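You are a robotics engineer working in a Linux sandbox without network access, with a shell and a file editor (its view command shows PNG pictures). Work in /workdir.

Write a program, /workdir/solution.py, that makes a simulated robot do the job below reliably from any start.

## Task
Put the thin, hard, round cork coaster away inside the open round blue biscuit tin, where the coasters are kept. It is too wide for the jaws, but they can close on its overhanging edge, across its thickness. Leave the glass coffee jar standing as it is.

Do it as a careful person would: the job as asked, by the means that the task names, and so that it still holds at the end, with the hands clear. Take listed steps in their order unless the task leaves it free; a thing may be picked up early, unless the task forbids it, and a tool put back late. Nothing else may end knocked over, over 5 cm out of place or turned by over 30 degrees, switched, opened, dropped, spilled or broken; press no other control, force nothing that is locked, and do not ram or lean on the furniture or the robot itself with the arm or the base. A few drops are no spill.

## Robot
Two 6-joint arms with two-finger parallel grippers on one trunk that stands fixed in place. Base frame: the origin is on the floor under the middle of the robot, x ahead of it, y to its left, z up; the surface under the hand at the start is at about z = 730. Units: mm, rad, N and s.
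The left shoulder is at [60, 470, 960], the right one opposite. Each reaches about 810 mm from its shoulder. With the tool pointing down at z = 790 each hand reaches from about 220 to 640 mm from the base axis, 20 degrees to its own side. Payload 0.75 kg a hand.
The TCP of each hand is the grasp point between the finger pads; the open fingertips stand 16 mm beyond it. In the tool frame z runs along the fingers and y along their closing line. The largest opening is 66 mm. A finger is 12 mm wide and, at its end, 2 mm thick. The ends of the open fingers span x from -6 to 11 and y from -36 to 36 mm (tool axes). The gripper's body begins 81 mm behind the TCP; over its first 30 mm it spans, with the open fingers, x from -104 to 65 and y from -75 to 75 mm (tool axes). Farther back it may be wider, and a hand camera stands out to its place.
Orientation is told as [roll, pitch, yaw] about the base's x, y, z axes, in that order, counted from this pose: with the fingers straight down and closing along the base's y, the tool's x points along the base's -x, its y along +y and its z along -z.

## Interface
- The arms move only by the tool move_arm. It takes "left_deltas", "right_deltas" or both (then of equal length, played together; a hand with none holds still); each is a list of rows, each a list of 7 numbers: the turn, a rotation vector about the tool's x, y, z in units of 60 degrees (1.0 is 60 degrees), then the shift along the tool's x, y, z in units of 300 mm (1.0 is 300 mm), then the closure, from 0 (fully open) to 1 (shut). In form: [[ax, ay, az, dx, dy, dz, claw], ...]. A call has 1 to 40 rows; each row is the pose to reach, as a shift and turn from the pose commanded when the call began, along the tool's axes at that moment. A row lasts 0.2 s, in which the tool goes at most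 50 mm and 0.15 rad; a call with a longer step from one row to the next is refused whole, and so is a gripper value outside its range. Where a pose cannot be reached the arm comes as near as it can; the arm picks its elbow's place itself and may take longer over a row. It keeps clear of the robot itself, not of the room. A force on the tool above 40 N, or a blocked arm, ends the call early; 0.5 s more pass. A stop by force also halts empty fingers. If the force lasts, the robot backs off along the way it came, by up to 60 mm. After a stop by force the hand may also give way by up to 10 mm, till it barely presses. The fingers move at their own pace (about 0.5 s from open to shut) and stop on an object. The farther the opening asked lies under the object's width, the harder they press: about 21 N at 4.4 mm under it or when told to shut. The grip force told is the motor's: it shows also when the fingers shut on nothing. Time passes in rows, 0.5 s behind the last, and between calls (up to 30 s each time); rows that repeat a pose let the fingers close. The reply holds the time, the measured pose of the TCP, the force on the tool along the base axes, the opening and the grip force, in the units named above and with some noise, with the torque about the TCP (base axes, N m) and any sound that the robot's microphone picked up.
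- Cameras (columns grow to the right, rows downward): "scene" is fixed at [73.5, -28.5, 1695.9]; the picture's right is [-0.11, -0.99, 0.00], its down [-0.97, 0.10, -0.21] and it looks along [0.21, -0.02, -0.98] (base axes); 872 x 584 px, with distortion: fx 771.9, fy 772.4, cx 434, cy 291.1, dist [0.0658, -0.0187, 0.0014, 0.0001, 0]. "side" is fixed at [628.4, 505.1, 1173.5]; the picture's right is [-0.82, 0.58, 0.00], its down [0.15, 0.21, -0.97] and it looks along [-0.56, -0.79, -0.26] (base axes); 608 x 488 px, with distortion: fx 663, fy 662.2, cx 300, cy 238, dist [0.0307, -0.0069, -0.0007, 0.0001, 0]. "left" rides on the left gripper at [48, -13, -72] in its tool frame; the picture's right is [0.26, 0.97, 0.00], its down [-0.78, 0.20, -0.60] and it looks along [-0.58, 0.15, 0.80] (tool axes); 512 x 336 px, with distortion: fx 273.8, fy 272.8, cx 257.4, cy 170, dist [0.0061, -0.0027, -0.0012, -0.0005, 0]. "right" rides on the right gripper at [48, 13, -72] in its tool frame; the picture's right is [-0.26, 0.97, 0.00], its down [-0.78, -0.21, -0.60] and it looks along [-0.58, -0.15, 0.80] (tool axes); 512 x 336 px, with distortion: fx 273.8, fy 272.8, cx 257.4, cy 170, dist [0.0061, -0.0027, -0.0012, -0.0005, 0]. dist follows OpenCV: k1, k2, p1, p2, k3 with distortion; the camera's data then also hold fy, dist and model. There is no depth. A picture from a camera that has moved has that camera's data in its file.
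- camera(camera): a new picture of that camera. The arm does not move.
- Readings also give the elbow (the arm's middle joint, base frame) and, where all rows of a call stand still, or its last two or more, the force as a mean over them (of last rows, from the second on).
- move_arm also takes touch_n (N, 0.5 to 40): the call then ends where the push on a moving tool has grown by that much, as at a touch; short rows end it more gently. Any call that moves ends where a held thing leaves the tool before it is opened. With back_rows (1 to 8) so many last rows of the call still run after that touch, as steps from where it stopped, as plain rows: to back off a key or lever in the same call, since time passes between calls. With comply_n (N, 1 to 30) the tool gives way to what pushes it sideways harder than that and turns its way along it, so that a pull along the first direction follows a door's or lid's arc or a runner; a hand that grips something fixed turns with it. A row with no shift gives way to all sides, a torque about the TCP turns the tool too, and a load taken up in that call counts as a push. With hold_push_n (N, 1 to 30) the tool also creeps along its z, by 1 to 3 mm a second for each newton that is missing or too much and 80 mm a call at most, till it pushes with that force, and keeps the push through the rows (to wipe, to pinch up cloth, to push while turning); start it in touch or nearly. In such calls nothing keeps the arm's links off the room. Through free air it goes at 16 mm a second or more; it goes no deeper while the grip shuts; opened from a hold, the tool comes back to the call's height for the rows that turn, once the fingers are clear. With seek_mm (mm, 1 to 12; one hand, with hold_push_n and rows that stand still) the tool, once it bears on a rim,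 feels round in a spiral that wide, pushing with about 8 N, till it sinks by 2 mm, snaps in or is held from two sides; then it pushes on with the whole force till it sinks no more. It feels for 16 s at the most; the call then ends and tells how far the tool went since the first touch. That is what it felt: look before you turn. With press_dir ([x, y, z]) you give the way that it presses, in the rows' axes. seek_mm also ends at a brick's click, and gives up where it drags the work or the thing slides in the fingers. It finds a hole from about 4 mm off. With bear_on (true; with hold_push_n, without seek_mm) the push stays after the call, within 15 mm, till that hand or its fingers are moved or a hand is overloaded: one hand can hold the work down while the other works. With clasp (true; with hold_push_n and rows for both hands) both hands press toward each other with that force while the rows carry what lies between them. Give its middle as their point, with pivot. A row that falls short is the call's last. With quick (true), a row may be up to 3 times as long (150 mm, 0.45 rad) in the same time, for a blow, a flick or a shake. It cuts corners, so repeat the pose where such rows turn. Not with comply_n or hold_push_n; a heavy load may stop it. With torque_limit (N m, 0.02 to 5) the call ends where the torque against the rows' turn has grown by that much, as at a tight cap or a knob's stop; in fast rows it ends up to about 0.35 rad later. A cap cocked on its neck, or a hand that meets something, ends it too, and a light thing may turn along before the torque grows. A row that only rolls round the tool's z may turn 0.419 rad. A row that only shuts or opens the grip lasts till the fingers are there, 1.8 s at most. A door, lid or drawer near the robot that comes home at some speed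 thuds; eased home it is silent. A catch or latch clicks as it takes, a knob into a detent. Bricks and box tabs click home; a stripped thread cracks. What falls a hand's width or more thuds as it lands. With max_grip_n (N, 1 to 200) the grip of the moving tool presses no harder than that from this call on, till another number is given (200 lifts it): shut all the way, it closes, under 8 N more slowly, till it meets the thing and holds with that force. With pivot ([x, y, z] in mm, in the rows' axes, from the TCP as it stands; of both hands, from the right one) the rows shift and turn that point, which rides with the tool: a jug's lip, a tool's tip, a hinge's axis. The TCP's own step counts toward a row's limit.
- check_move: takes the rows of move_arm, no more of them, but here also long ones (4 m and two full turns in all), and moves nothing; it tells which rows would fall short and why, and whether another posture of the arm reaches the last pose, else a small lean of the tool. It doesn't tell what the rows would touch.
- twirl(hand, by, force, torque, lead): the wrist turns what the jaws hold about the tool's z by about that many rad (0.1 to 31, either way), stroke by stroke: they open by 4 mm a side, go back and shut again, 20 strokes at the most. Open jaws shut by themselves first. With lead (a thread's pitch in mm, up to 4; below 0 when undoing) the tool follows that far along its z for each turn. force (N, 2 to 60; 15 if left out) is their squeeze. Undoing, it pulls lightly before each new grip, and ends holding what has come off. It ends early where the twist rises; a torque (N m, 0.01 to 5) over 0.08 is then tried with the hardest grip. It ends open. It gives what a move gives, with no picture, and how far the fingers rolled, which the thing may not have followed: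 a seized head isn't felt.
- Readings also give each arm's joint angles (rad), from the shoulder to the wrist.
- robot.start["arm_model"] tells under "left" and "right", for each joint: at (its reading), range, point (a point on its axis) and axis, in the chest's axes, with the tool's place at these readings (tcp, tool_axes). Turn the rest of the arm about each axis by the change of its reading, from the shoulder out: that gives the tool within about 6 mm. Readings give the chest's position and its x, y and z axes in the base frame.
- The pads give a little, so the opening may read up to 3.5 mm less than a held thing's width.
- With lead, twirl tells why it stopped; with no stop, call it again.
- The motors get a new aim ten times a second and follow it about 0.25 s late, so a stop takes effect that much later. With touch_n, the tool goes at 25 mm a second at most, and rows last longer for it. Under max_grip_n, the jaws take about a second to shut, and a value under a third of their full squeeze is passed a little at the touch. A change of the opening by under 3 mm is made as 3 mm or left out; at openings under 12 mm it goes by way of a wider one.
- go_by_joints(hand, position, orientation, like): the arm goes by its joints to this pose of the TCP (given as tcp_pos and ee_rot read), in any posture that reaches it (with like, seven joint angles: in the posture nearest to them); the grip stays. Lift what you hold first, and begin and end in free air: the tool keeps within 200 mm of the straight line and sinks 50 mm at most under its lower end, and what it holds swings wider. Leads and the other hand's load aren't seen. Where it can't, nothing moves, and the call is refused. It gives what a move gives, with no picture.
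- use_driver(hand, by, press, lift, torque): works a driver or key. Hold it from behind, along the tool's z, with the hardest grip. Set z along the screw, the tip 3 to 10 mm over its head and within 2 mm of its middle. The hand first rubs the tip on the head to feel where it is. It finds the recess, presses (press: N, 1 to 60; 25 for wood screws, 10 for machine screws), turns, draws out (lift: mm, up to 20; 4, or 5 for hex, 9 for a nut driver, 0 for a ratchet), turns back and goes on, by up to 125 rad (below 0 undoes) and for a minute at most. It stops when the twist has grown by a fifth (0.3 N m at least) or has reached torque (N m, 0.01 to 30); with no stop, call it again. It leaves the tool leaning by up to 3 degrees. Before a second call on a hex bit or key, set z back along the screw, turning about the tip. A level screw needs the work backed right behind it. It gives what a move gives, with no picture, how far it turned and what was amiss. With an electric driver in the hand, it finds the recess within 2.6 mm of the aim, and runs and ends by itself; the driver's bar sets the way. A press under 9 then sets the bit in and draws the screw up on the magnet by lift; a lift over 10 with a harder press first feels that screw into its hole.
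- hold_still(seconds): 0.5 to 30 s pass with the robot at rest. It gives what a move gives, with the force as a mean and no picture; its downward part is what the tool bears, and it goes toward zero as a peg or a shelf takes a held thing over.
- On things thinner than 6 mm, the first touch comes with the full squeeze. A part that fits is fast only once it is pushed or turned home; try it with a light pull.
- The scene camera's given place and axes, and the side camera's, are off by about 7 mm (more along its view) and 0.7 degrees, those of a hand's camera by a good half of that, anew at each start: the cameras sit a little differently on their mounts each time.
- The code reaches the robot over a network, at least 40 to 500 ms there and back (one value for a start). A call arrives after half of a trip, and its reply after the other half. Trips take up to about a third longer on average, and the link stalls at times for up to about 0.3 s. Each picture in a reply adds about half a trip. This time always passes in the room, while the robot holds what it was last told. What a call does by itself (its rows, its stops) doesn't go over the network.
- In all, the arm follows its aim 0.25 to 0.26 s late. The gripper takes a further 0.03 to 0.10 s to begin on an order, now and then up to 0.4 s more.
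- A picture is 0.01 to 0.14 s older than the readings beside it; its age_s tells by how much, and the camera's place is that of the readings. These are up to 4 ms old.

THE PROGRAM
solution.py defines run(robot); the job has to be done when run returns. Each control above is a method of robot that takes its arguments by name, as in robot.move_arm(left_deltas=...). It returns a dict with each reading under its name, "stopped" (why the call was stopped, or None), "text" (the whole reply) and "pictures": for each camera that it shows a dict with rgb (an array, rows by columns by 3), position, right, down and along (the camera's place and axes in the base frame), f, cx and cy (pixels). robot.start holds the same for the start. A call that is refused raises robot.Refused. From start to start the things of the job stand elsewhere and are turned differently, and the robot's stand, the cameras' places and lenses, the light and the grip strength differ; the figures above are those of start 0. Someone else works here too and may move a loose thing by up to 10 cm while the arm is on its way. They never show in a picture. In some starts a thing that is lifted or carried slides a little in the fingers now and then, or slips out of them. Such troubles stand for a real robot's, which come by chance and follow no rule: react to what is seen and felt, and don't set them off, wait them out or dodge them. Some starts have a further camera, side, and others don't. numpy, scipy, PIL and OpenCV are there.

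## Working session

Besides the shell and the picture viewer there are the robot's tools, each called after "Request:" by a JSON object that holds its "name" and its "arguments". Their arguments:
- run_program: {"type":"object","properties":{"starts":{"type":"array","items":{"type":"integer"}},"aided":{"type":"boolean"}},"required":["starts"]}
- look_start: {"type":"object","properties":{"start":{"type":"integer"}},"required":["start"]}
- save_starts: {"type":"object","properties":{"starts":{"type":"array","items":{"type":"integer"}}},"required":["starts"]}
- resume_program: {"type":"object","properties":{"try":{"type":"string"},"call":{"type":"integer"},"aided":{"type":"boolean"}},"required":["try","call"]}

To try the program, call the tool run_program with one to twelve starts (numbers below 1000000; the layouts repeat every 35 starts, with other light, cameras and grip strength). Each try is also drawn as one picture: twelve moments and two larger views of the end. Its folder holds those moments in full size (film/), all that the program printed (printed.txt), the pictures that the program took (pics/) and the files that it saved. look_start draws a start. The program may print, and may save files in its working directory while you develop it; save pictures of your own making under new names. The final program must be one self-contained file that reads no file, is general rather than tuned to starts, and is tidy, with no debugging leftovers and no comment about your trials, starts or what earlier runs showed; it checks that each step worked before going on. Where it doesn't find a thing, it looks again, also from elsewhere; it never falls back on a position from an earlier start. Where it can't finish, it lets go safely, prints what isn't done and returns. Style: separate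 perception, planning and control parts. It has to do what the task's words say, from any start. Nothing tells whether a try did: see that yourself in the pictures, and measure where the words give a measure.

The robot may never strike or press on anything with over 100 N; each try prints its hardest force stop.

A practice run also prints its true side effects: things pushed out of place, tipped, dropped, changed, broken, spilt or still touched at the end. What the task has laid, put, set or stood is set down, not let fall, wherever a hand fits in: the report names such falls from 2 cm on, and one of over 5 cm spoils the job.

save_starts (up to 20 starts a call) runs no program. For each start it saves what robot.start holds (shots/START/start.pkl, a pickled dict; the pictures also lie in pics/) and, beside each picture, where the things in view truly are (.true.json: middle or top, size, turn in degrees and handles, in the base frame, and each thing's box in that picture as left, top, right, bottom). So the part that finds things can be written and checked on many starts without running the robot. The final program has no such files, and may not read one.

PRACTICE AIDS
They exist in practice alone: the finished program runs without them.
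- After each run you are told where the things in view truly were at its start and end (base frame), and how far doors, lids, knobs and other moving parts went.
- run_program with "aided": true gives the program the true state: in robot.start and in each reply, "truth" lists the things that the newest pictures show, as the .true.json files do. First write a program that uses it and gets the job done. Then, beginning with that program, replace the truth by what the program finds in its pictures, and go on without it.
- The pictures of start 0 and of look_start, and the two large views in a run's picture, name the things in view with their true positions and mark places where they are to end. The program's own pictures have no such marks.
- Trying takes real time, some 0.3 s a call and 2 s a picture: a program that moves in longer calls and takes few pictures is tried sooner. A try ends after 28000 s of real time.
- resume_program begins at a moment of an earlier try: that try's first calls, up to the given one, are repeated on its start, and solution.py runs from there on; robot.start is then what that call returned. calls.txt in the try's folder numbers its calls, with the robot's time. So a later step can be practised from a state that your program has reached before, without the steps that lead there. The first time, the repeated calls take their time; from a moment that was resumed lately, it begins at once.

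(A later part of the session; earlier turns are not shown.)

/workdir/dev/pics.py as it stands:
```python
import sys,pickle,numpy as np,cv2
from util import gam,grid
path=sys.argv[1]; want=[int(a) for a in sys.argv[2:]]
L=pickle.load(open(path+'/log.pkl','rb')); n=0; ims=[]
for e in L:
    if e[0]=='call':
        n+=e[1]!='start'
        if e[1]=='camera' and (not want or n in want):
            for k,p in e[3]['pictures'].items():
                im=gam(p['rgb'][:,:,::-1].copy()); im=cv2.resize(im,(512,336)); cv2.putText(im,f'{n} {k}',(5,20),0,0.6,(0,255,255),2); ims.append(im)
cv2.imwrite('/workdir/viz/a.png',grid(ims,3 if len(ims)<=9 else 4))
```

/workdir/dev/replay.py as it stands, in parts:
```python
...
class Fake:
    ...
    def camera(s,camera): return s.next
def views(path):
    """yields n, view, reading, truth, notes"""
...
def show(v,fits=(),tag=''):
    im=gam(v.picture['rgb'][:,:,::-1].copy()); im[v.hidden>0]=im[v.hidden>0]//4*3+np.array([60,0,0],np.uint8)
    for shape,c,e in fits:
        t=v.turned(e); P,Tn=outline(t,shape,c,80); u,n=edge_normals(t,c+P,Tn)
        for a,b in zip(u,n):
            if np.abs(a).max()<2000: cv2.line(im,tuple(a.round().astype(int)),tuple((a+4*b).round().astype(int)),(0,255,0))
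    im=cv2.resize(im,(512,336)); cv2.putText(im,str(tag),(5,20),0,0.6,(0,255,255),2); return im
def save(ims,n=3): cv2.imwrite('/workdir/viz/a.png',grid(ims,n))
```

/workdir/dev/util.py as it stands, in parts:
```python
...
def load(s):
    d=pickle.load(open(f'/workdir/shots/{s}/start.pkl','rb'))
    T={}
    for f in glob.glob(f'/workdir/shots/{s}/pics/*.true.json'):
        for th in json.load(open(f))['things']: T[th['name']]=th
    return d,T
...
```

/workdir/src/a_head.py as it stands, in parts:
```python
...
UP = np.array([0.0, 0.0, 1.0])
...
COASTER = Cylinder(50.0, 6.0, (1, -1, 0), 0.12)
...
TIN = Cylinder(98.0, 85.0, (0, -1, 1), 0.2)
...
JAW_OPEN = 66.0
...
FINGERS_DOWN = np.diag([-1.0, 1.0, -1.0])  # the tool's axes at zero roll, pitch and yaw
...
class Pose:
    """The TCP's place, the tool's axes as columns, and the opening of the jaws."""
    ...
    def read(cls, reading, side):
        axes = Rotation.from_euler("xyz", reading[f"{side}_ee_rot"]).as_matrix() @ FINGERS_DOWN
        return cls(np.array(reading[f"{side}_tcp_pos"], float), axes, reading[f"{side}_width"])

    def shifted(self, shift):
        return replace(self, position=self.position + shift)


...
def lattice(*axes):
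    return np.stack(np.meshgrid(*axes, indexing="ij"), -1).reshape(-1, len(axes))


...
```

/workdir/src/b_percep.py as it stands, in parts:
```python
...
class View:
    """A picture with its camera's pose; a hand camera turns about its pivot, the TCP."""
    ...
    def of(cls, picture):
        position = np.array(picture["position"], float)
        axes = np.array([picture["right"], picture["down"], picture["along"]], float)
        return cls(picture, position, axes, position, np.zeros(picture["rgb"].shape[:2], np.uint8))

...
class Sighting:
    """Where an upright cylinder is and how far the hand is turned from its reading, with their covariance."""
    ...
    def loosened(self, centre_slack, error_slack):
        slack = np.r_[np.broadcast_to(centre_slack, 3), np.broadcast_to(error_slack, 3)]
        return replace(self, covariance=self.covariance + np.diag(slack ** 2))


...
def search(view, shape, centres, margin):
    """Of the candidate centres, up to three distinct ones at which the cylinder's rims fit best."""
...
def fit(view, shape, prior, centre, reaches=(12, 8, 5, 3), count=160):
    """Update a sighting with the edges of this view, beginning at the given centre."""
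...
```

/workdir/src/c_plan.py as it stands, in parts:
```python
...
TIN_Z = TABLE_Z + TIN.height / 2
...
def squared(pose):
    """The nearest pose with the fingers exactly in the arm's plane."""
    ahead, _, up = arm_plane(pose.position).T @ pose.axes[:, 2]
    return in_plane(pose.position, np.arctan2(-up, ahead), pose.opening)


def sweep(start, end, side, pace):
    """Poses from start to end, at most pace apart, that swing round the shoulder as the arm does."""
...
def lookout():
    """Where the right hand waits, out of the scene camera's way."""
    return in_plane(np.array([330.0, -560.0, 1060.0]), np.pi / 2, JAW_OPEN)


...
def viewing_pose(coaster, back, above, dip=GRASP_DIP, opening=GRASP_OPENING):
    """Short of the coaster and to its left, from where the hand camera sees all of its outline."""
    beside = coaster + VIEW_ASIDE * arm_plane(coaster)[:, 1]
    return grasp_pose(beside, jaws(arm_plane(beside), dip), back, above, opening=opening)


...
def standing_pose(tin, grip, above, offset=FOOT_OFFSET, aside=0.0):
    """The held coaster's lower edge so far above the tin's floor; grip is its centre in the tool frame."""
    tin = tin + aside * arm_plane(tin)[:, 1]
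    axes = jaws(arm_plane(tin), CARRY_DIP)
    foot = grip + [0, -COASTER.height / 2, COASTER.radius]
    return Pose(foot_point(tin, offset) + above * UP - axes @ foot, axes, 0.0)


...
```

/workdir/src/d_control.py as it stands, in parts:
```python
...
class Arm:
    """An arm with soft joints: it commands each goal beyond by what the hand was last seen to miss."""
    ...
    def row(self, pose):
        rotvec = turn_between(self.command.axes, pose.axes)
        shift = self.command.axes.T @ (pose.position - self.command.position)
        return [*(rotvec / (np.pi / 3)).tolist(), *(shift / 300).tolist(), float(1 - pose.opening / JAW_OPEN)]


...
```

```bash
cd /workdir && cat > dev/dump.py <<'EOF'
import pickle, sys, numpy as np
np.set_printoptions(precision=2, suppress=True, linewidth=200)
log = pickle.load(open(sys.argv[1] + "/log.pkl", "rb"))
n = -1
for e in log:
    if e[0] == "call":
        n += 1
        r = e[3]
        if e[1] == "camera":
            print(n, "camera", e[2]); continue
        k = {a: (len(b) if a.endswith("deltas") else b) for a, b in e[2].items()}
        print(n, e[1], k, "t", r.get("clock"), r.get("right_tcp_pos"), r.get("right_ee_rot"), r.get("right_joint angles"), r.get("right_width"), r.get("stopped"))
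        if len(sys.argv) > 2: print("   ", r.get("text", "")[:int(sys.argv[2])].replace("\n", " | "))
EOF
python dev/dump.py runs/013_start5 400; python dev/dump.py runs/013_start1 200
```

```text
0 start {} t 0.0 [377.5, -345.4, 1119.5] [-0.002, 0.009, 0.002] [0.374, -0.037, 0.0, 1.417, 0.002, 1.772, 0.37] 65.9 None
    clock: 0.0 | left_tcp_pos: [287.5, 41.1, 1051.7] | left_ee_rot: [0.012, 0.007, 0.0] | left_ft_force: [-0.5, 1.8, -0.6] | left_moment: [0.0, 0.01, -0.01] | left_width: 65.9 | left_grasp_force: 0.1 | left_joint angles: [1.084, 0.489, 0.0, 0.899, 0.002, 1.768, 1.082] | left_elbow: [151.1, 299.0, 1197.2] | right_tcp_pos: [377.5, -345.4, 1119.5] | right_ee_rot: [-0.002, 0.009, 0.002] | right_ft_force: [-0.6, 0.8, 0.2] | right
1 move_arm {'left_deltas': 17} t 4.1 [377.6, -345.5, 1119.6] [-0.005, 0.007, 0.003] [0.375, -0.038, 0.0, 1.415, -0.002, 1.772, 0.37] 65.9 None
    clock: 4.1 | left_tcp_pos: [302.0, 427.5, 1048.3] | left_ee_rot: [-0.01, 0.005, 0.002] | left_ft_force: [13.0, -2.9, 3.6] | left_moment: [0.05, -0.44, 0.06] | left_width: 65.9 | left_grasp_force: 0.1 | left_joint angles: [0.164, -0.372, 0.0, 1.986, 0.012, 1.531, 0.164] | left_elbow: [6.9, 479.0, 1260.8] | right_tcp_pos: [377.6, -345.5, 1119.6] | right_ee_rot: [-0.005, 0.007, 0.003] | right_ft_force: [-0.6, -1.2, -0.7] | 
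2 move_arm {'right_deltas': 17} t 8.2 [332.2, -559.4, 1057.2] [-0.014, 0.012, -1.887] [-0.326, -0.23, 0.0, 1.831, 0.012, 1.557, 1.56] 65.9 None
    clock: 8.2 | left_tcp_pos: [301.1, 428.0, 1047.6] | left_ee_rot: [-0.011, 0.007, 0.001] | left_ft_force: [9.1, -3.0, 1.7] | left_moment: [0.05, -0.3, 0.02] | left_width: 65.9 | left_grasp_force: 0.1 | left_joint angles: [0.162, -0.374, 0.0, 1.99, 0.012, 1.531, 0.162] | left_elbow: [6.9, 479.0, 1260.8] | right_tcp_pos: [332.2, -559.4, 1057.2] | right_ee_rot: [-0.014, 0.012, -1.887] | right_ft_force: [13.2, -3.8, 5.3] | ri
3 camera {'camera': 'right'}
4 camera {'camera': 'scene'}
5 camera {'camera': 'scene'}
6 move_arm {'right_deltas': 2} t 11.3 [331.8, -559.4, 1057.0] [-0.014, 0.012, -1.889] [-0.326, -0.232, 0.0, 1.833, 0.012, 1.555, 1.56] 65.9 None
    clock: 11.3 | left_tcp_pos: [300.6, 428.1, 1047.5] | left_ee_rot: [-0.011, 0.009, 0.001] | left_ft_force: [8.7, -3.1, 1.8] | left_mean force: [8.32, -2.76, 1.29] | left_moment: [0.07, -0.24, 0.0] | left_width: 65.9 | left_grasp_force: 0.0 | left_joint angles: [0.161, -0.374, 0.0, 1.99, 0.012, 1.532, 0.162] | left_elbow: [6.9, 479.0, 1260.8] | right_tcp_pos: [331.8, -559.4, 1057.0] | right_ee_rot: [-0.014, 0.012, -1.889
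7 go_by_joints {'hand': 'right', 'position': [330.0, -560.0, 1060.0], 'orientation': [0.0, 0.0, -1.8925468811915387], 'like': [-0.326, -0.232, 0.0, 1.833, 0.012, 1.555, 1.56]} t 12.3 [331.1, -560.3, 1055.6] [-0.016, 0.005, -1.895] [-0.326, -0.232, 0.0, 1.838, 0.007, 1.552, 1.569] 65.9 None
    clock: 12.3 | left_tcp_pos: [300.7, 428.3, 1047.7] | left_ee_rot: [-0.011, 0.009, 0.001] | left_ft_force: [7.7, -2.2, 0.8] | left_moment: [0.08, -0.22, 0.05] | left_width: 65.9 | left_grasp_force: 0.2 | left_joint angles: [0.161, -0.374, 0.0, 1.99, 0.012, 1.532, 0.162] | left_elbow: [6.9, 479.0, 1260.8] | right_tcp_pos: [331.1, -560.3, 1055.6] | right_ee_rot: [-0.016, 0.005, -1.895] | right_ft_force: [7.7, -3.2, 6.3] | r
8 move_arm {'right_deltas': 24} t 17.5 [398.2, -107.4, 1022.6] [1.068, 0.004, -0.754] [0.82, -0.01, 0.0, 2.073, -0.101, 0.01, 1.677] 65.9 None
    clock: 17.5 | left_tcp_pos: [300.2, 428.4, 1047.7] | left_ee_rot: [-0.011, 0.009, 0.003] | left_ft_force: [6.0, -2.0, 1.1] | left_moment: [0.04, -0.14, 0.03] | left_width: 65.9 | left_grasp_force: 0.0 | left_joint angles: [0.161, -0.375, 0.0, 1.991, 0.012, 1.532, 0.162] | left_elbow: [6.1, 479.1, 1261.1] | right_tcp_pos: [398.2, -107.4, 1022.6] | right_ee_rot: [1.068, 0.004, -0.754] | right_ft_force: [-2.3, -1.9, 5.7] | 
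9 move_arm {'right_deltas': 2} t 18.6 [394.2, -112.3, 996.0] [1.07, 0.0, -0.747] [0.817, 0.019, 0.0, 2.142, -0.087, -0.091, 1.653] 65.9 None
    clock: 18.6 | left_tcp_pos: [300.1, 428.8, 1047.6] | left_ee_rot: [-0.013, 0.009, 0.003] | left_ft_force: [6.4, -2.2, 0.6] | left_moment: [0.12, -0.15, 0.06] | left_width: 65.9 | left_grasp_force: 0.0 | left_joint angles: [0.161, -0.375, 0.0, 1.991, 0.012, 1.532, 0.162] | left_elbow: [6.1, 479.1, 1261.1] | right_tcp_pos: [394.2, -112.3, 996.0] | right_ee_rot: [1.07, 0.0, -0.747] | right_ft_force: [0.9, 0.7, 7.2] | right_
10 camera {'camera': 'right'}
11 camera {'camera': 'right'}
0 start {} t 0.0 [187.1, -470.2, 913.2] [-0.004, -0.18, 0.005] [0.002, -0.892, 0.0, 2.751, -0.002, 1.105, -0.003] 66.1 None
    clock: 0.0 | left_tcp_pos: [187.8, 470.1, 912.7] | left_ee_rot: [-0.002, -0.187, 0.002] | left_ft_force: [-0.3, -0.6, 0.4] | left_moment: [-0.02, 0.06, 0.01] | left_width: 66.1 | left_grasp_force: 0.1 | left_joint 
1 move_arm {'left_deltas': 7} t 2.0 [187.1, -470.3, 913.1] [-0.003, -0.18, 0.007] [0.002, -0.892, 0.0, 2.751, -0.003, 1.105, -0.003] 66.1 None
    clock: 2.0 | left_tcp_pos: [297.7, 430.5, 1046.0] | left_ee_rot: [0.007, 0.004, -0.002] | left_ft_force: [-8.8, 2.9, -6.9] | left_moment: [0.04, -0.39, -0.06] | left_width: 66.1 | left_grasp_force: 0.1 | left_joint
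2 move_arm {'right_deltas': 17} t 6.1 [329.6, -559.3, 1058.4] [-0.005, 0.0, -1.883] [-0.321, -0.244, 0.0, 1.84, 0.002, 1.552, 1.562] 66.1 None
    clock: 6.1 | left_tcp_pos: [298.3, 429.8, 1046.6] | left_ee_rot: [0.007, 0.002, -0.004] | left_ft_force: [-7.0, 1.9, -5.9] | left_moment: [0.0, -0.26, -0.05] | left_width: 66.1 | left_grasp_force: 0.0 | left_joint 
3 camera {'camera': 'right'}
4 camera {'camera': 'scene'}
5 camera {'camera': 'scene'}
6 move_arm {'right_deltas': 2} t 8.6 [330.1, -559.9, 1059.1] [-0.003, 0.0, -1.883] [-0.321, -0.244, 0.0, 1.836, 0.002, 1.553, 1.562] 66.1 None
    clock: 8.6 | left_tcp_pos: [298.6, 429.7, 1046.9] | left_ee_rot: [0.007, 0.002, -0.004] | left_ft_force: [-5.1, 3.1, -4.3] | left_mean force: [-6.34, 2.23, -3.99] | left_moment: [-0.01, -0.27, -0.03] | left_width
7 go_by_joints {'hand': 'right', 'position': [330.0, -560.0, 1060.0], 'orientation': [0.0, 0.0, -1.8925468811915387], 'like': [-0.321, -0.244, 0.0, 1.836, 0.002, 1.553, 1.562]} t 9.5 [329.9, -559.9, 1058.7] [-0.005, 0.0, -1.885] [-0.321, -0.244, 0.0, 1.838, 0.002, 1.552, 1.562] 66.1 None
    clock: 9.5 | left_tcp_pos: [298.6, 429.6, 1047.0] | left_ee_rot: [0.007, 0.002, -0.004] | left_ft_force: [-5.1, 1.4, -3.8] | left_moment: [0.0, -0.25, -0.08] | left_width: 66.1 | left_grasp_force: 0.0 | left_joint 
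8 move_arm {'right_deltas': 28} t 15.6 [242.1, -9.4, 1416.0] [1.232, 0.007, -0.377] [1.192, 0.318, 0.0, 0.232, 0.003, 1.36, 1.574] 66.1 None
    clock: 15.6 | left_tcp_pos: [298.6, 429.5, 1047.5] | left_ee_rot: [0.005, 0.002, -0.003] | left_ft_force: [-4.1, 1.6, -2.2] | left_moment: [0.0, -0.17, -0.04] | left_width: 66.1 | left_grasp_force: 0.1 | left_joint
9 move_arm {'right_deltas': 2} t 16.8 [244.6, 0.8, 1373.6] [1.201, 0.003, -0.374] [1.196, 0.103, 0.0, 0.766, 0.005, 1.07, 1.571] 66.1 None
    clock: 16.8 | left_tcp_pos: [298.7, 429.4, 1047.5] | left_ee_rot: [0.005, 0.002, -0.003] | left_ft_force: [-3.6, 1.1, -2.1] | left_moment: [0.03, -0.18, -0.02] | left_width: 66.1 | left_grasp_force: 0.1 | left_join
10 camera {'camera': 'right'}
11 camera {'camera': 'right'}
```

```bash
cd /workdir && cat > dev/sv.py <<'EOF'
import sys,pickle,numpy as np,cv2,time
sys.path.insert(0,'/workdir')
np.set_printoptions(precision=1, suppress=True, linewidth=200)
src=''.join(open(f'/workdir/src/{n}.py').read() for n in ('a_head','b_percep','c_plan','d_control'))
exec(src)
def note(*a): pass
for path in sys.argv[1:]:
    L=pickle.load(open(path+'/log.pkl','rb'))
    reps=[e[3] for e in L if e[0]=='call' and e[1]=='camera' and e[2]['camera']=='scene']
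    T={t['name']:t for e in L if e[0]=='call' for t in (e[3].get('truth') or [])} if 0 else {t['name']:t for t in reps[0].get('truth') or []}
    view=View.of(reps[0]['pictures']['scene'])
    for name,shape,heights in (('coaster',COASTER,np.arange(735,950,42.0)),('biscuit tin',TIN,[TIN_Z])):
        centres = lattice(np.arange(100, 700, 8.0), np.arange(-700, 450, 8.0), heights)
        prior=Sighting(centres.mean(0)).loosened(1000, 1e-4)
        for c in search(view,shape,centres,5):
            s=fit(view,shape,prior,c)
            print(path,name,c,s.centre,'%.2f %.2f'%(s.support,s.visible),T.get(name,{}).get('centre'))
EOF
python dev/sv.py runs/013_start1 runs/013_start5; python dev/pics.py runs/013_start5 4 10 11; cp viz/a.png viz/b.png; python dev/pics.py runs/013_start1 4 10 11; python dev/dump.py runs/013_start5 3000 | grep -A1 "^8 \|^9 " | cut -c900-
```

```text
runs/013_start1 coaster [268. 124. 903.] [260.9 127.2 873.8] 0.94 1.00 [270.0, 130.0, 899.0]
runs/013_start1 coaster [228. 140. 735.] [260.9 127.2 873.8] 0.94 1.00 [270.0, 130.0, 899.0]
runs/013_start1 coaster [188. 148. 735.] [260.9 127.1 873.9] 0.94 1.00 [270.0, 130.0, 899.0]
runs/013_start1 biscuit tin [268.  -92.  772.5] [269.  -93.5 756.1] 0.69 1.00 [273.0, -87.0, 772.0]
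runs/013_start1 biscuit tin [516.   60.  772.5] [451.3  81.8 317.4] 0.99 1.00 [273.0, -87.0, 772.0]
runs/013_start1 biscuit tin [508.   12.  772.5] [451.3  81.8 317.4] 0.99 1.00 [273.0, -87.0, 772.0]
runs/013_start5 coaster [404. 100. 903.] [404.6 102.2 894.9] 0.96 1.00 [400.0, 94.0, 899.0]
runs/013_start5 coaster [ 244. -388.  861.] [ 239.6 -410.8  808.8] 0.33 1.00 [400.0, 94.0, 899.0]
runs/013_start5 coaster [404. 124. 735.] [404.6 102.2 895. ] 0.96 1.00 [400.0, 94.0, 899.0]
runs/013_start5 biscuit tin [ 332.  -292.   772.5] [ 330.9 -297.5  760.4] 0.97 1.00 [332.0, -305.0, 772.0]
runs/013_start5 biscuit tin [ 556.  -628.   772.5] [ 539.3 -606.2  829.4] 0.20 0.53 [332.0, -305.0, 772.0]
runs/013_start5 biscuit tin [ 612.  -612.   772.5] [ 490.  -429.6 1161.4] 0.26 0.36 [332.0, -305.0, 772.0]

0.0], [0.0, 1.0, 0.0], [0.0, 0.0, 1.0]]
```

View /workdir/viz/b.png

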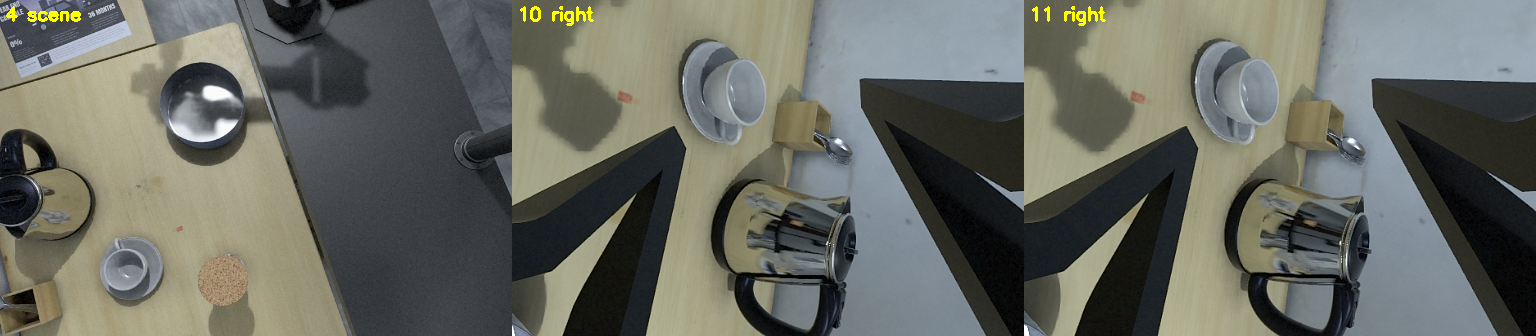

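View /workdir/viz/a.png

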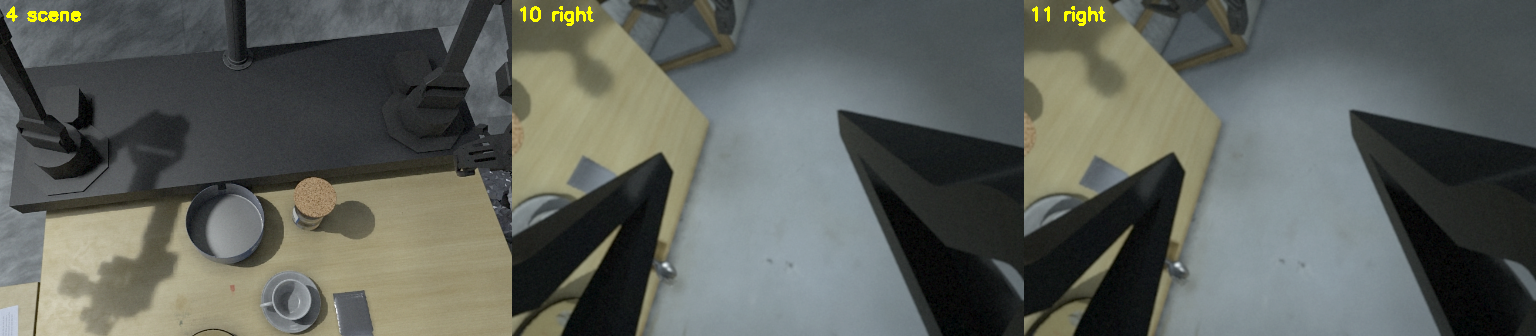

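```bash
cd /workdir && python - <<'EOF'
import pickle
L=pickle.load(open('runs/013_start5/log.pkl','rb'))
c=[e for e in L if e[0]=='call']
print(c[8][3]['text']); print(c[9][3]['text'])
import numpy as np
print(np.round(c[8][2]['right_deltas'],3)[[0,-1]])
print(c[0][3]['arm_model']['right'])
EOF
```

```text
clock: 17.5
left_tcp_pos: [300.2, 428.4, 1047.7]
left_ee_rot: [-0.011, 0.009, 0.003]
left_ft_force: [6.0, -2.0, 1.1]
left_moment: [0.04, -0.14, 0.03]
left_width: 65.9
left_grasp_force: 0.0
left_joint angles: [0.161, -0.375, 0.0, 1.991, 0.012, 1.532, 0.162]
left_elbow: [6.1, 479.1, 1261.1]
right_tcp_pos: [398.2, -107.4, 1022.6]
right_ee_rot: [1.068, 0.004, -0.754]
right_ft_force: [-2.3, -1.9, 5.7]
right_moment: [-0.28, 0.2, 0.0]
right_width: 65.9
right_grasp_force: 0.0
right_joint angles: [0.82, -0.01, 0.0, 2.073, -0.101, 0.01, 1.677]
right_elbow: [98.0, -429.1, 1260.8]
right hand out of reach, approached as far as the arm can: row 20 (row 20: the arm can't take that pose from this posture; short by 31.0 mm and 0.087 rad)
right joints allow a turn about the tool's z of: [4.538, -6.283]
chest position: [0.1, -0.2, 959.9]
chest axes: [[1.0, 0.0, 0.0], [0.0, 1.0, 0.0], [0.0, 0.0, 1.0]]
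clock: 18.6
left_tcp_pos: [300.1, 428.8, 1047.6]
left_ee_rot: [-0.013, 0.009, 0.003]
left_ft_force: [6.4, -2.2, 0.6]
left_moment: [0.12, -0.15, 0.06]
left_width: 65.9
left_grasp_force: 0.0
left_joint angles: [0.161, -0.375, 0.0, 1.991, 0.012, 1.532, 0.162]
left_elbow: [6.1, 479.1, 1261.1]
right_tcp_pos: [394.2, -112.3, 996.0]
right_ee_rot: [1.07, 0.0, -0.747]
right_ft_force: [0.9, 0.7, 7.2]
right_moment: [-0.3, 0.24, -0.05]
right_width: 65.9
right_grasp_force: 0.1
right_joint angles: [0.817, 0.019, 0.0, 2.142, -0.087, -0.091, 1.653]
right_elbow: [104.9, -423.1, 1258.9]
right joints allow a turn about the tool's z of: [1.571, -4.712]
chest position: [0.1, -0.2, 959.9]
chest axes: [[1.0, 0.0, 0.0], [0.0, 1.0, 0.0], [0.0, 0.0, 1.0]]
[[-0.054  0.002 -0.057  0.059  0.036  0.006  0.   ]
 [-1.035  0.852 -1.111  1.775 -0.602  0.133  0.   ]]
{'at': [0.37315, -0.03752, 0.0, 1.41633, 0.00157, 1.77133, 0.37036], 'range': [[-3.05433, 3.05433], [-1.81514, 1.22173], [0.0, 0.0], [0.03491, 3.10669], [-3.05433, 3.05433], [-1.8326, 2.19911], [-3.05433, 3.05433]], 'point': [[60.0, -470.0, -48.1], [60.0, -470.0, 0.0], [60.0, -470.0, 0.0], [105.0, -452.4, 302.0], [287.8, -380.8, 340.2], [379.2, -345.0, 359.2], [378.3, -345.2, 254.5]], 'axis': [[0.0, 0.0, 1.0], [-0.3646, 0.9312, 0.0], [0.0, 0.0, 0.0], [-0.3646, 0.9312, 0.0], [0.9141, 0.3579, 0.1907], [-0.3648, 0.9311, 0.0016], [-0.0087, -0.0017, -1.0]], 'slides': [False, False, False, False, False, False, False], 'tcp': [377.5, -345.4, 159.5], 'tool_axes': [[-1.0, -0.0022, 0.0079], [-0.0022, 1.0, -0.0017], [-0.0079, -0.0017, -1.0]]}
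```

```bash
cd /workdir && grep -l "no way" -r runs/*/printed.txt runs/*/calls.txt 2>/dev/null; for d in runs/*; do if grep -q go_by_joints $d/calls.txt 2>/dev/null; then echo $d $(grep -c go_by_joints $d/calls.txt); fi; done | head -30; cat runs/007_start*/printed.txt | tail -20; cat runs/008_start*/printed.txt | tail -20
```

```text
runs/008_start0/printed.txt
runs/009_start0/printed.txt
runs/003_start7 1
runs/004_start0 2
runs/005_start0 1
runs/005_start1 1
runs/005_start12 1
runs/005_start14 1
runs/005_start18 1
runs/005_start25 1
runs/005_start3 1
runs/005_start34 1
runs/005_start6 1
runs/005_start9 1
runs/007_start7 4
runs/008_start0 2
runs/008_start12 2
runs/008_start3 4
runs/008_start6 2
runs/009_start0 2
runs/010_start0 1
runs/011_start0 3
runs/011_start12 3
runs/011_start14 3
runs/011_start18 3
runs/011_start34 3
runs/011_start6 3
runs/013_start1 1
runs/013_start10 3
runs/013_start11 3
runs/013_start13 3
runs/013_start15 3
    ~~~~~~~~~~~~~~^^
  File "solution.py", line 558, in run
    self.put_down(tin)
    ~~~~~~~~~~~~~^^^^^
  File "solution.py", line 636, in put_down
    arm.swing(standing_pose(guess + 60 * arm_plane(guess)[:, 1], self.grip, 205, 30))
    ~~~~~~~~~^^^^^^^^^^^^^^^^^^^^^^^^^^^^^^^^^^^^^^^^^^^^^^^^^^^^^^^^^^^^^^^^^^^^^^^^
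  File "solution.py", line 508, in swing
    reading = self.robot.go_by_joints(hand=self.side, position=goal.position.tolist(),
                                      orientation=angles.tolist(), like=like)
  File "solution.py", line 680, in call
    reply = getattr(self._robot, name)(**kw)
           ~~~~~~~~~~~~^^
Refused: it found no way there; nothing moved
the hand camera doesn't see the coaster
the hand doesn't settle at the coaster's edge
```

```bash
cd /workdir && cat src/a_head.py src/b_percep.py src/c_plan.py src/d_control.py > solution.py && cat >> solution.py <<'EOF'

def run(robot):
    arm = Arm(robot, "right")
    arm.command = lookout()
    guess = np.array([404.6, 102.2, 894.9 + 772.5 - 760.4])
    goal = squared(viewing_pose(guess, 80, 60, np.radians(15), JAW_OPEN).shifted(30 * UP))
    for pace in (35, 33, 31, 29, 27, 25, 23, 22):
        poses = sweep(arm.command, goal, "right", pace)
        r = robot.check_move(right_deltas=[arm.row(p) for p in poses[:40]])
        print(pace, len(poses), {k: v for k, v in r.items() if k != "pictures"})
    angles = Rotation.from_matrix(goal.axes @ FINGERS_DOWN).as_euler("xyz")
    try:
        r = robot.go_by_joints(hand="right", position=goal.position.tolist(), orientation=angles.tolist(), like=robot.start["right_joint angles"])
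        print(goal.position, r["clock"], r["right_tcp_pos"], r["right_joint angles"], list(r))
    except robot.Refused as e:
        print(e)
EOF
```

```text
(no output)
```

Request:
{"name": "resume_program", "arguments": {"try": "013_start5", "call": 7, "aided": true}}

```text
start 5: the program ran to its end; ended at 17 s after 9 calls; force stops 0; side effects: none; picture: runs/014_start5/film.png
truly, at the start (base frame, mm): coaster middle [400.0, 94.0, 899.0], turned -90.0 degrees; biscuit tin middle [332.0, -305.0, 772.0], turned 107.0 degrees; lid middle [400.0, 94.0, 883.0], turned -90.0 degrees; coffee jar middle [400.0, 94.0, 811.0], turned -90.0 degrees; kettle switch middle [726.0, -282.0, 929.0], turned to -0.0 degrees (shut 0.0, open 14.0); cup middle [614.0, -3.0, 767.0], turned -86.0 degrees; kettle lid middle [740.0, -191.0, 924.0], turned to -0.0 degrees (shut 0.0, open 82.0)
truly, at the end (base frame, mm): coaster middle [400.0, 94.0, 899.0], turned -90.0 degrees; biscuit tin middle [332.0, -305.0, 772.0], turned 107.0 degrees; lid middle [400.0, 94.0, 883.0], turned -90.0 degrees; coffee jar middle [400.0, 94.0, 811.0], turned -90.0 degrees; cup middle [614.0, -3.0, 767.0], turned -86.0 degrees; saucer middle [613.0, 14.0, 741.0], turned -90.0 degrees
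truly, parts that move: kettle switch turns from 0 (shut) to 14 (open) degrees: -0 at the start, -0 to -0 on the way, -0 at the end; kettle lid turns from 0 (shut) to 82 (open) degrees: -0 at the start, -0 to -0 on the way, -0 at the end
0], [451.0, -562.0, 729.0], [472.0, -771.0, 729.0], [767.0, -742.0, 730.0]], 'lies_open': 1.0}]}
23 35 {'stopped': None, 'text': 'every row is in reach', 'every row is in reach': '', 'truth': [{'name': 'coaster', 'centre': [400.0, 94.0, 899.0], 'size': [100.0, 100.0, 6.0], 'yaw': -90.0, 'tilt': 0, 'foot_top_z': [896.0, 902.0]}, {'name': 'biscuit tin', 'centre': [332.0, -305.0, 772.0], 'size': [196.0, 196.0, 85.0], 'yaw': 107.0, 'tilt': 0, 'foot_top_z': [730.0, 815.0]}, {'name': 'lid', 'centre': [400.0, 94.0, 883.0], 'size': [66.0, 65.0, 26.0], 'yaw': -90.0, 'tilt': 0, 'foot_top_z': [870.0, 896.0]}, {'name': 'coffee jar', 'centre': [400.0, 94.0, 811.0], 'size': [80.0, 80.0, 163.0], 'yaw': -90.0, 'tilt': 0, 'foot_top_z': [730.0, 893.0]}, {'name': 'car leaflet', 'centre': [609.0, -652.0, 729.0], 'corners': [[767.0, -742.0, 730.0], [746.0, -533.0, 729.0], [451.0, -562.0, 729.0], [472.0, -771.0, 729.0]], 'top_z': 730.0, 'own_corners': [[746.0, -533.0, 729.0], [451.0, -562.0, 729.0], [472.0, -771.0, 729.0], [767.0, -742.0, 730.0]], 'lies_open': 1.0}]}
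22 36 {'stopped': None, 'text': 'every row is in reach', 'every row is in reach': '', 'truth': [{'name': 'coaster', 'centre': [400.0, 94.0, 899.0], 'size': [100.0, 100.0, 6.0], 'yaw': -90.0, 'tilt': 0, 'foot_top_z': [896.0, 902.0]}, {'name': 'biscuit tin', 'centre': [332.0, -305.0, 772.0], 'size': [196.0, 196.0, 85.0], 'yaw': 107.0, 'tilt': 0, 'foot_top_z': [730.0, 815.0]}, {'name': 'lid', 'centre': [400.0, 94.0, 883.0], 'size': [66.0, 65.0, 26.0], 'yaw': -90.0, 'tilt': 0, 'foot_top_z': [870.0, 896.0]}, {'name': 'coffee jar', 'centre': [400.0, 94.0, 811.0], 'size': [80.0, 80.0, 163.0], 'yaw': -90.0, 'tilt': 0, 'foot_top_z': [730.0, 893.0]}, {'name': 'car leaflet', 'centre': [609.0, -652.0, 729.0], 'corners': [[767.0, -742.0, 730.0], [746.0, -533.0, 729.0], [451.0, -562.0, 729.0], [472.0, -771.0, 729.0]], 'top_z': 730.0, 'own_corners': [[746.0, -533.0, 729.0], [451.0, -562.0, 729.0], [472.0, -771.0, 729.0], [767.0, -742.0, 730.0]], 'lies_open': 1.0}]}
[ 326.99975718    2.14411879 1020.01665699] 17.3 [328.1, 1.2, 1017.0] [1.052, 0.161, 0.0, 2.037, -0.005, -0.351, 1.58] ['stopped', 'text', 'clock', 'left_tcp_pos', 'left_ee_rot', 'left_ft_force', 'left_moment', 'left_width', 'left_grasp_force', 'left_joint angles', 'left_elbow', 'right_tcp_pos', 'right_ee_rot', 'right_ft_force', 'right_moment', 'right_width', 'right_grasp_force', 'right_joint angles', 'right_elbow', 'chest position', 'chest axes', 'truth', 'pictures']
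```

```bash
cd /workdir && cut -c1-260 runs/014_start5/printed.txt; cat runs/014_start5/calls.txt | tail -4
```

```text
35 23 {'stopped': None, 'text': 'every row is in reach', 'every row is in reach': '', 'truth': [{'name': 'coaster', 'centre': [400.0, 94.0, 899.0], 'size': [100.0, 100.0, 6.0], 'yaw': -90.0, 'tilt': 0, 'foot_top_z': [896.0, 902.0]}, {'name': 'biscuit tin', 'ce
33 24 {'stopped': None, 'text': 'every row is in reach', 'every row is in reach': '', 'truth': [{'name': 'coaster', 'centre': [400.0, 94.0, 899.0], 'size': [100.0, 100.0, 6.0], 'yaw': -90.0, 'tilt': 0, 'foot_top_z': [896.0, 902.0]}, {'name': 'biscuit tin', 'ce
31 26 {'stopped': None, 'text': 'every row is in reach', 'every row is in reach': '', 'truth': [{'name': 'coaster', 'centre': [400.0, 94.0, 899.0], 'size': [100.0, 100.0, 6.0], 'yaw': -90.0, 'tilt': 0, 'foot_top_z': [896.0, 902.0]}, {'name': 'biscuit tin', 'ce
29 28 {'stopped': None, 'text': 'every row is in reach', 'every row is in reach': '', 'truth': [{'name': 'coaster', 'centre': [400.0, 94.0, 899.0], 'size': [100.0, 100.0, 6.0], 'yaw': -90.0, 'tilt': 0, 'foot_top_z': [896.0, 902.0]}, {'name': 'biscuit tin', 'ce
27 30 {'stopped': None, 'text': 'every row is in reach', 'every row is in reach': '', 'truth': [{'name': 'coaster', 'centre': [400.0, 94.0, 899.0], 'size': [100.0, 100.0, 6.0], 'yaw': -90.0, 'tilt': 0, 'foot_top_z': [896.0, 902.0]}, {'name': 'biscuit tin', 'ce
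25 32 {'stopped': None, 'text': 'every row is in reach', 'every row is in reach': '', 'truth': [{'name': 'coaster', 'centre': [400.0, 94.0, 899.0], 'size': [100.0, 100.0, 6.0], 'yaw': -90.0, 'tilt': 0, 'foot_top_z': [896.0, 902.0]}, {'name': 'biscuit tin', 'ce
23 35 {'stopped': None, 'text': 'every row is in reach', 'every row is in reach': '', 'truth': [{'name': 'coaster', 'centre': [400.0, 94.0, 899.0], 'size': [100.0, 100.0, 6.0], 'yaw': -90.0, 'tilt': 0, 'foot_top_z': [896.0, 902.0]}, {'name': 'biscuit tin', 'ce
22 36 {'stopped': None, 'text': 'every row is in reach', 'every row is in reach': '', 'truth': [{'name': 'coaster', 'centre': [400.0, 94.0, 899.0], 'size': [100.0, 100.0, 6.0], 'yaw': -90.0, 'tilt': 0, 'foot_top_z': [896.0, 902.0]}, {'name': 'biscuit tin', 'ce
[ 326.99975718    2.14411879 1020.01665699] 17.3 [328.1, 1.2, 1017.0] [1.052, 0.161, 0.0, 2.037, -0.005, -0.351, 1.58] ['stopped', 'text', 'clock', 'left_tcp_pos', 'left_ee_rot', 'left_ft_force', 'left_moment', 'left_width', 'left_grasp_force', 'left_joint ang
13 13.7 s check_move
14 13.9 s check_move
15 14.2 s check_move
16 17.3 s go_by_joints
```

```bash
cd /workdir && python dev/dump.py runs/011_start0 | cut -c1-230 | sed -n 18,34p
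```

```text
17 camera {'camera': 'right'}
18 move_arm {'right_deltas': 4} t 27.8 [357.6, 10.3, 910.1] [1.383, 0.151, -0.517] [0.981, 0.508, 0.0, 2.025, -0.143, -0.78, 1.808] 48.0 None
19 camera {'camera': 'right'}
20 move_arm {'right_deltas': 2} t 29.8 [357.9, 10.7, 910.6] [1.386, 0.152, -0.517] [0.981, 0.508, 0.0, 2.023, -0.143, -0.782, 1.808] 5.1 None
21 move_arm {'right_deltas': 8} t 32.1 [359.9, 12.4, 988.0] [1.346, 0.154, -0.524] [0.979, 0.305, 0.0, 1.979, -0.211, -0.499, 1.89] 5.0 None
22 camera {'camera': 'right'}
23 move_arm {'right_deltas': 3} t 33.8 [360.4, 13.1, 990.4] [1.351, 0.005, -0.555] [1.012, 0.302, 0.0, 1.977, -0.01, -0.489, 1.585] 5.0 None
24 go_by_joints {'hand': 'right', 'position': [358.99617754875055, 13.847778199858851, 1017.9681433893395], 'orientation': [1.4040523463571115, 0.0, -0.5535172356346486], 'like': [1.012, 0.302, 0.0, 1.977, -0.01, -0.489, 1.585]} t
25 move_arm {'right_deltas': 11} t 37.7 [240.1, -168.6, 1025.1] [0.225, 0.0, -0.541] [1.033, -0.162, 0.0, 1.887, 0.0, 1.192, 1.573] 5.0 None
26 move_arm {'right_deltas': 2} t 38.8 [240.4, -167.4, 1017.1] [0.239, -0.001, -0.526] [1.033, -0.162, 0.0, 1.916, 0.003, 1.148, 1.557] 5.0 None
27 camera {'camera': 'right'}
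28 move_arm {'right_deltas': 6} t 41.2 [296.0, -200.0, 1003.8] [0.246, 0.103, -0.726] [0.789, -0.136, 0.0, 1.939, 0.129, 1.101, 1.482] 5.0 None
29 camera {'camera': 'right'}
30 move_arm {'right_deltas': 6} t 43.5 [308.9, -183.9, 944.7] [0.238, 0.108, -0.782] [0.801, -0.007, 0.0, 1.998, 0.131, 0.915, 1.527] 5.0 None
31 camera {'camera': 'right'}
32 move_arm {'right_deltas': 5} t 45.6 [318.4, -174.4, 886.1] [0.232, 0.094, -0.791] [0.81, 0.133, 0.0, 2.04, 0.127, 0.738, 1.525] 5.0 None
33 camera {'camera': 'right'}
```

```bash
cd /workdir && cat src/a_head.py src/b_percep.py src/c_plan.py src/d_control.py > solution.py && cat >> solution.py <<'EOF'

def run(robot):
    np.set_printoptions(precision=2, suppress=True)
    reading = robot.hold_still(seconds=0.5)
    here = Pose.read(reading, "right")
    tin = np.array([t["centre"] for t in robot.camera(camera="scene")["truth"] if t["name"] == "biscuit tin"][0])
    goal = standing_pose(tin, np.array([4., 0, 52]), 205, 30, 60)
    poses = sweep(here, goal, "right", 35)
    for i in list(range(len(poses)))[::-1]:
        p = squared(poses[i])
        angles = Rotation.from_matrix(p.axes @ FINGERS_DOWN).as_euler("xyz")
        try:
            r = robot.go_by_joints(hand="right", position=p.position.tolist(), orientation=angles.tolist(), like=reading["right_joint angles"])
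            print(i, len(poses), p.position, r["clock"], r["right_tcp_pos"], r["right_joint angles"], r["right_width"])
            break
        except robot.Refused as e:
            print(i, e)
    p = squared(poses[-1])
    angles = Rotation.from_matrix(p.axes @ FINGERS_DOWN).as_euler("xyz")
    try:
        r = robot.go_by_joints(hand="right", position=p.position.tolist(), orientation=angles.tolist(), like=r["right_joint angles"])
        print(i, len(poses), p.position, r["clock"], r["right_tcp_pos"], r["right_joint angles"], r["right_width"])
    except robot.Refused as e:
        print(i, e)
EOF
```

```text
(no output)
```

Request:
{"name": "resume_program", "arguments": {"try": "011_start0", "call": 21, "aided": true}}

```text
start 0: the program ran to its end; ended at 39 s after 8 calls; force stops 0; side effects: coaster is still touched; picture: runs/015_start0/film.png
truly, at the start (base frame, mm): coaster middle [350.0, 68.0, 899.0], turned -90.0 degrees; biscuit tin middle [291.0, -194.0, 772.0], turned -85.0 degrees; lid middle [350.0, 68.0, 883.0], turned -90.0 degrees; coffee jar middle [350.0, 68.0, 811.0], turned -90.0 degrees; cup middle [564.0, -29.0, 767.0], turned -86.0 degrees; saucer middle [563.0, -12.0, 741.0], turned -90.0 degrees; kettle switch middle [676.0, -308.0, 929.0], turned to -0.0 degrees (shut 0.0, open 14.0); kettle lid middle [690.0, -217.0, 924.0], turned to -0.0 degrees (shut 0.0, open 82.0); silver sachet middle [537.0, 248.0, 733.0]; electric kettle middle [685.0, -252.0, 831.0], turned -99.0 degrees
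truly, at the end (base frame, mm): coaster middle [258.0, -139.0, 970.0], turned -56.0 degrees; biscuit tin middle [291.0, -194.0, 772.0], turned -85.0 degrees; lid middle [350.0, 68.0, 883.0], turned -90.0 degrees; coffee jar middle [350.0, 68.0, 811.0], turned -90.0 degrees; cup middle [564.0, -29.0, 767.0], turned -86.0 degrees; silver sachet middle [537.0, 248.0, 733.0]; saucer middle [563.0, -12.0, 741.0], turned -90.0 degrees
truly, parts that move: kettle switch turns from 0 (shut) to 14 (open) degrees: -0 at the start, -0 to -0 on the way, -0 at the end; kettle lid turns from 0 (shut) to 82 (open) degrees: -0 at the start, -0 to -0 on the way, -0 at the end
9 it found no way there; nothing moved
8 it found no way there; nothing moved
7 it found no way there; nothing moved
6 it found no way there; nothing moved
5 10 [ 294.49  -85.73 1018.4 ] 36.8 [294.9, -86.6, 998.4] [1.019, -0.042, 0.0, 1.972, 0.007, 0.557, 1.564] 5.0
5 10 [ 251.73 -151.92 1037.8 ] 38.4 [252.3, -152.4, 1020.8] [1.026, -0.094, 0.0, 1.827, 0.0, 1.185, 1.571] 5.0
```

```bash
cd /workdir && python - <<'EOF'
import sys; sys.path.insert(0,'dev')
from replay import *
ims=[]
for p in ['013_start2','013_start9','013_start11']:
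    V=views('runs/'+p); ks=[k for k in V if V[k]['cam']=='right']
    for k in (ks[-9],ks[-8],ks[-1]):
        ims.append(show(V[k]['view'],tag=f'{p} {k}'))
save(ims)
EOF
```

```text
(no output)
```

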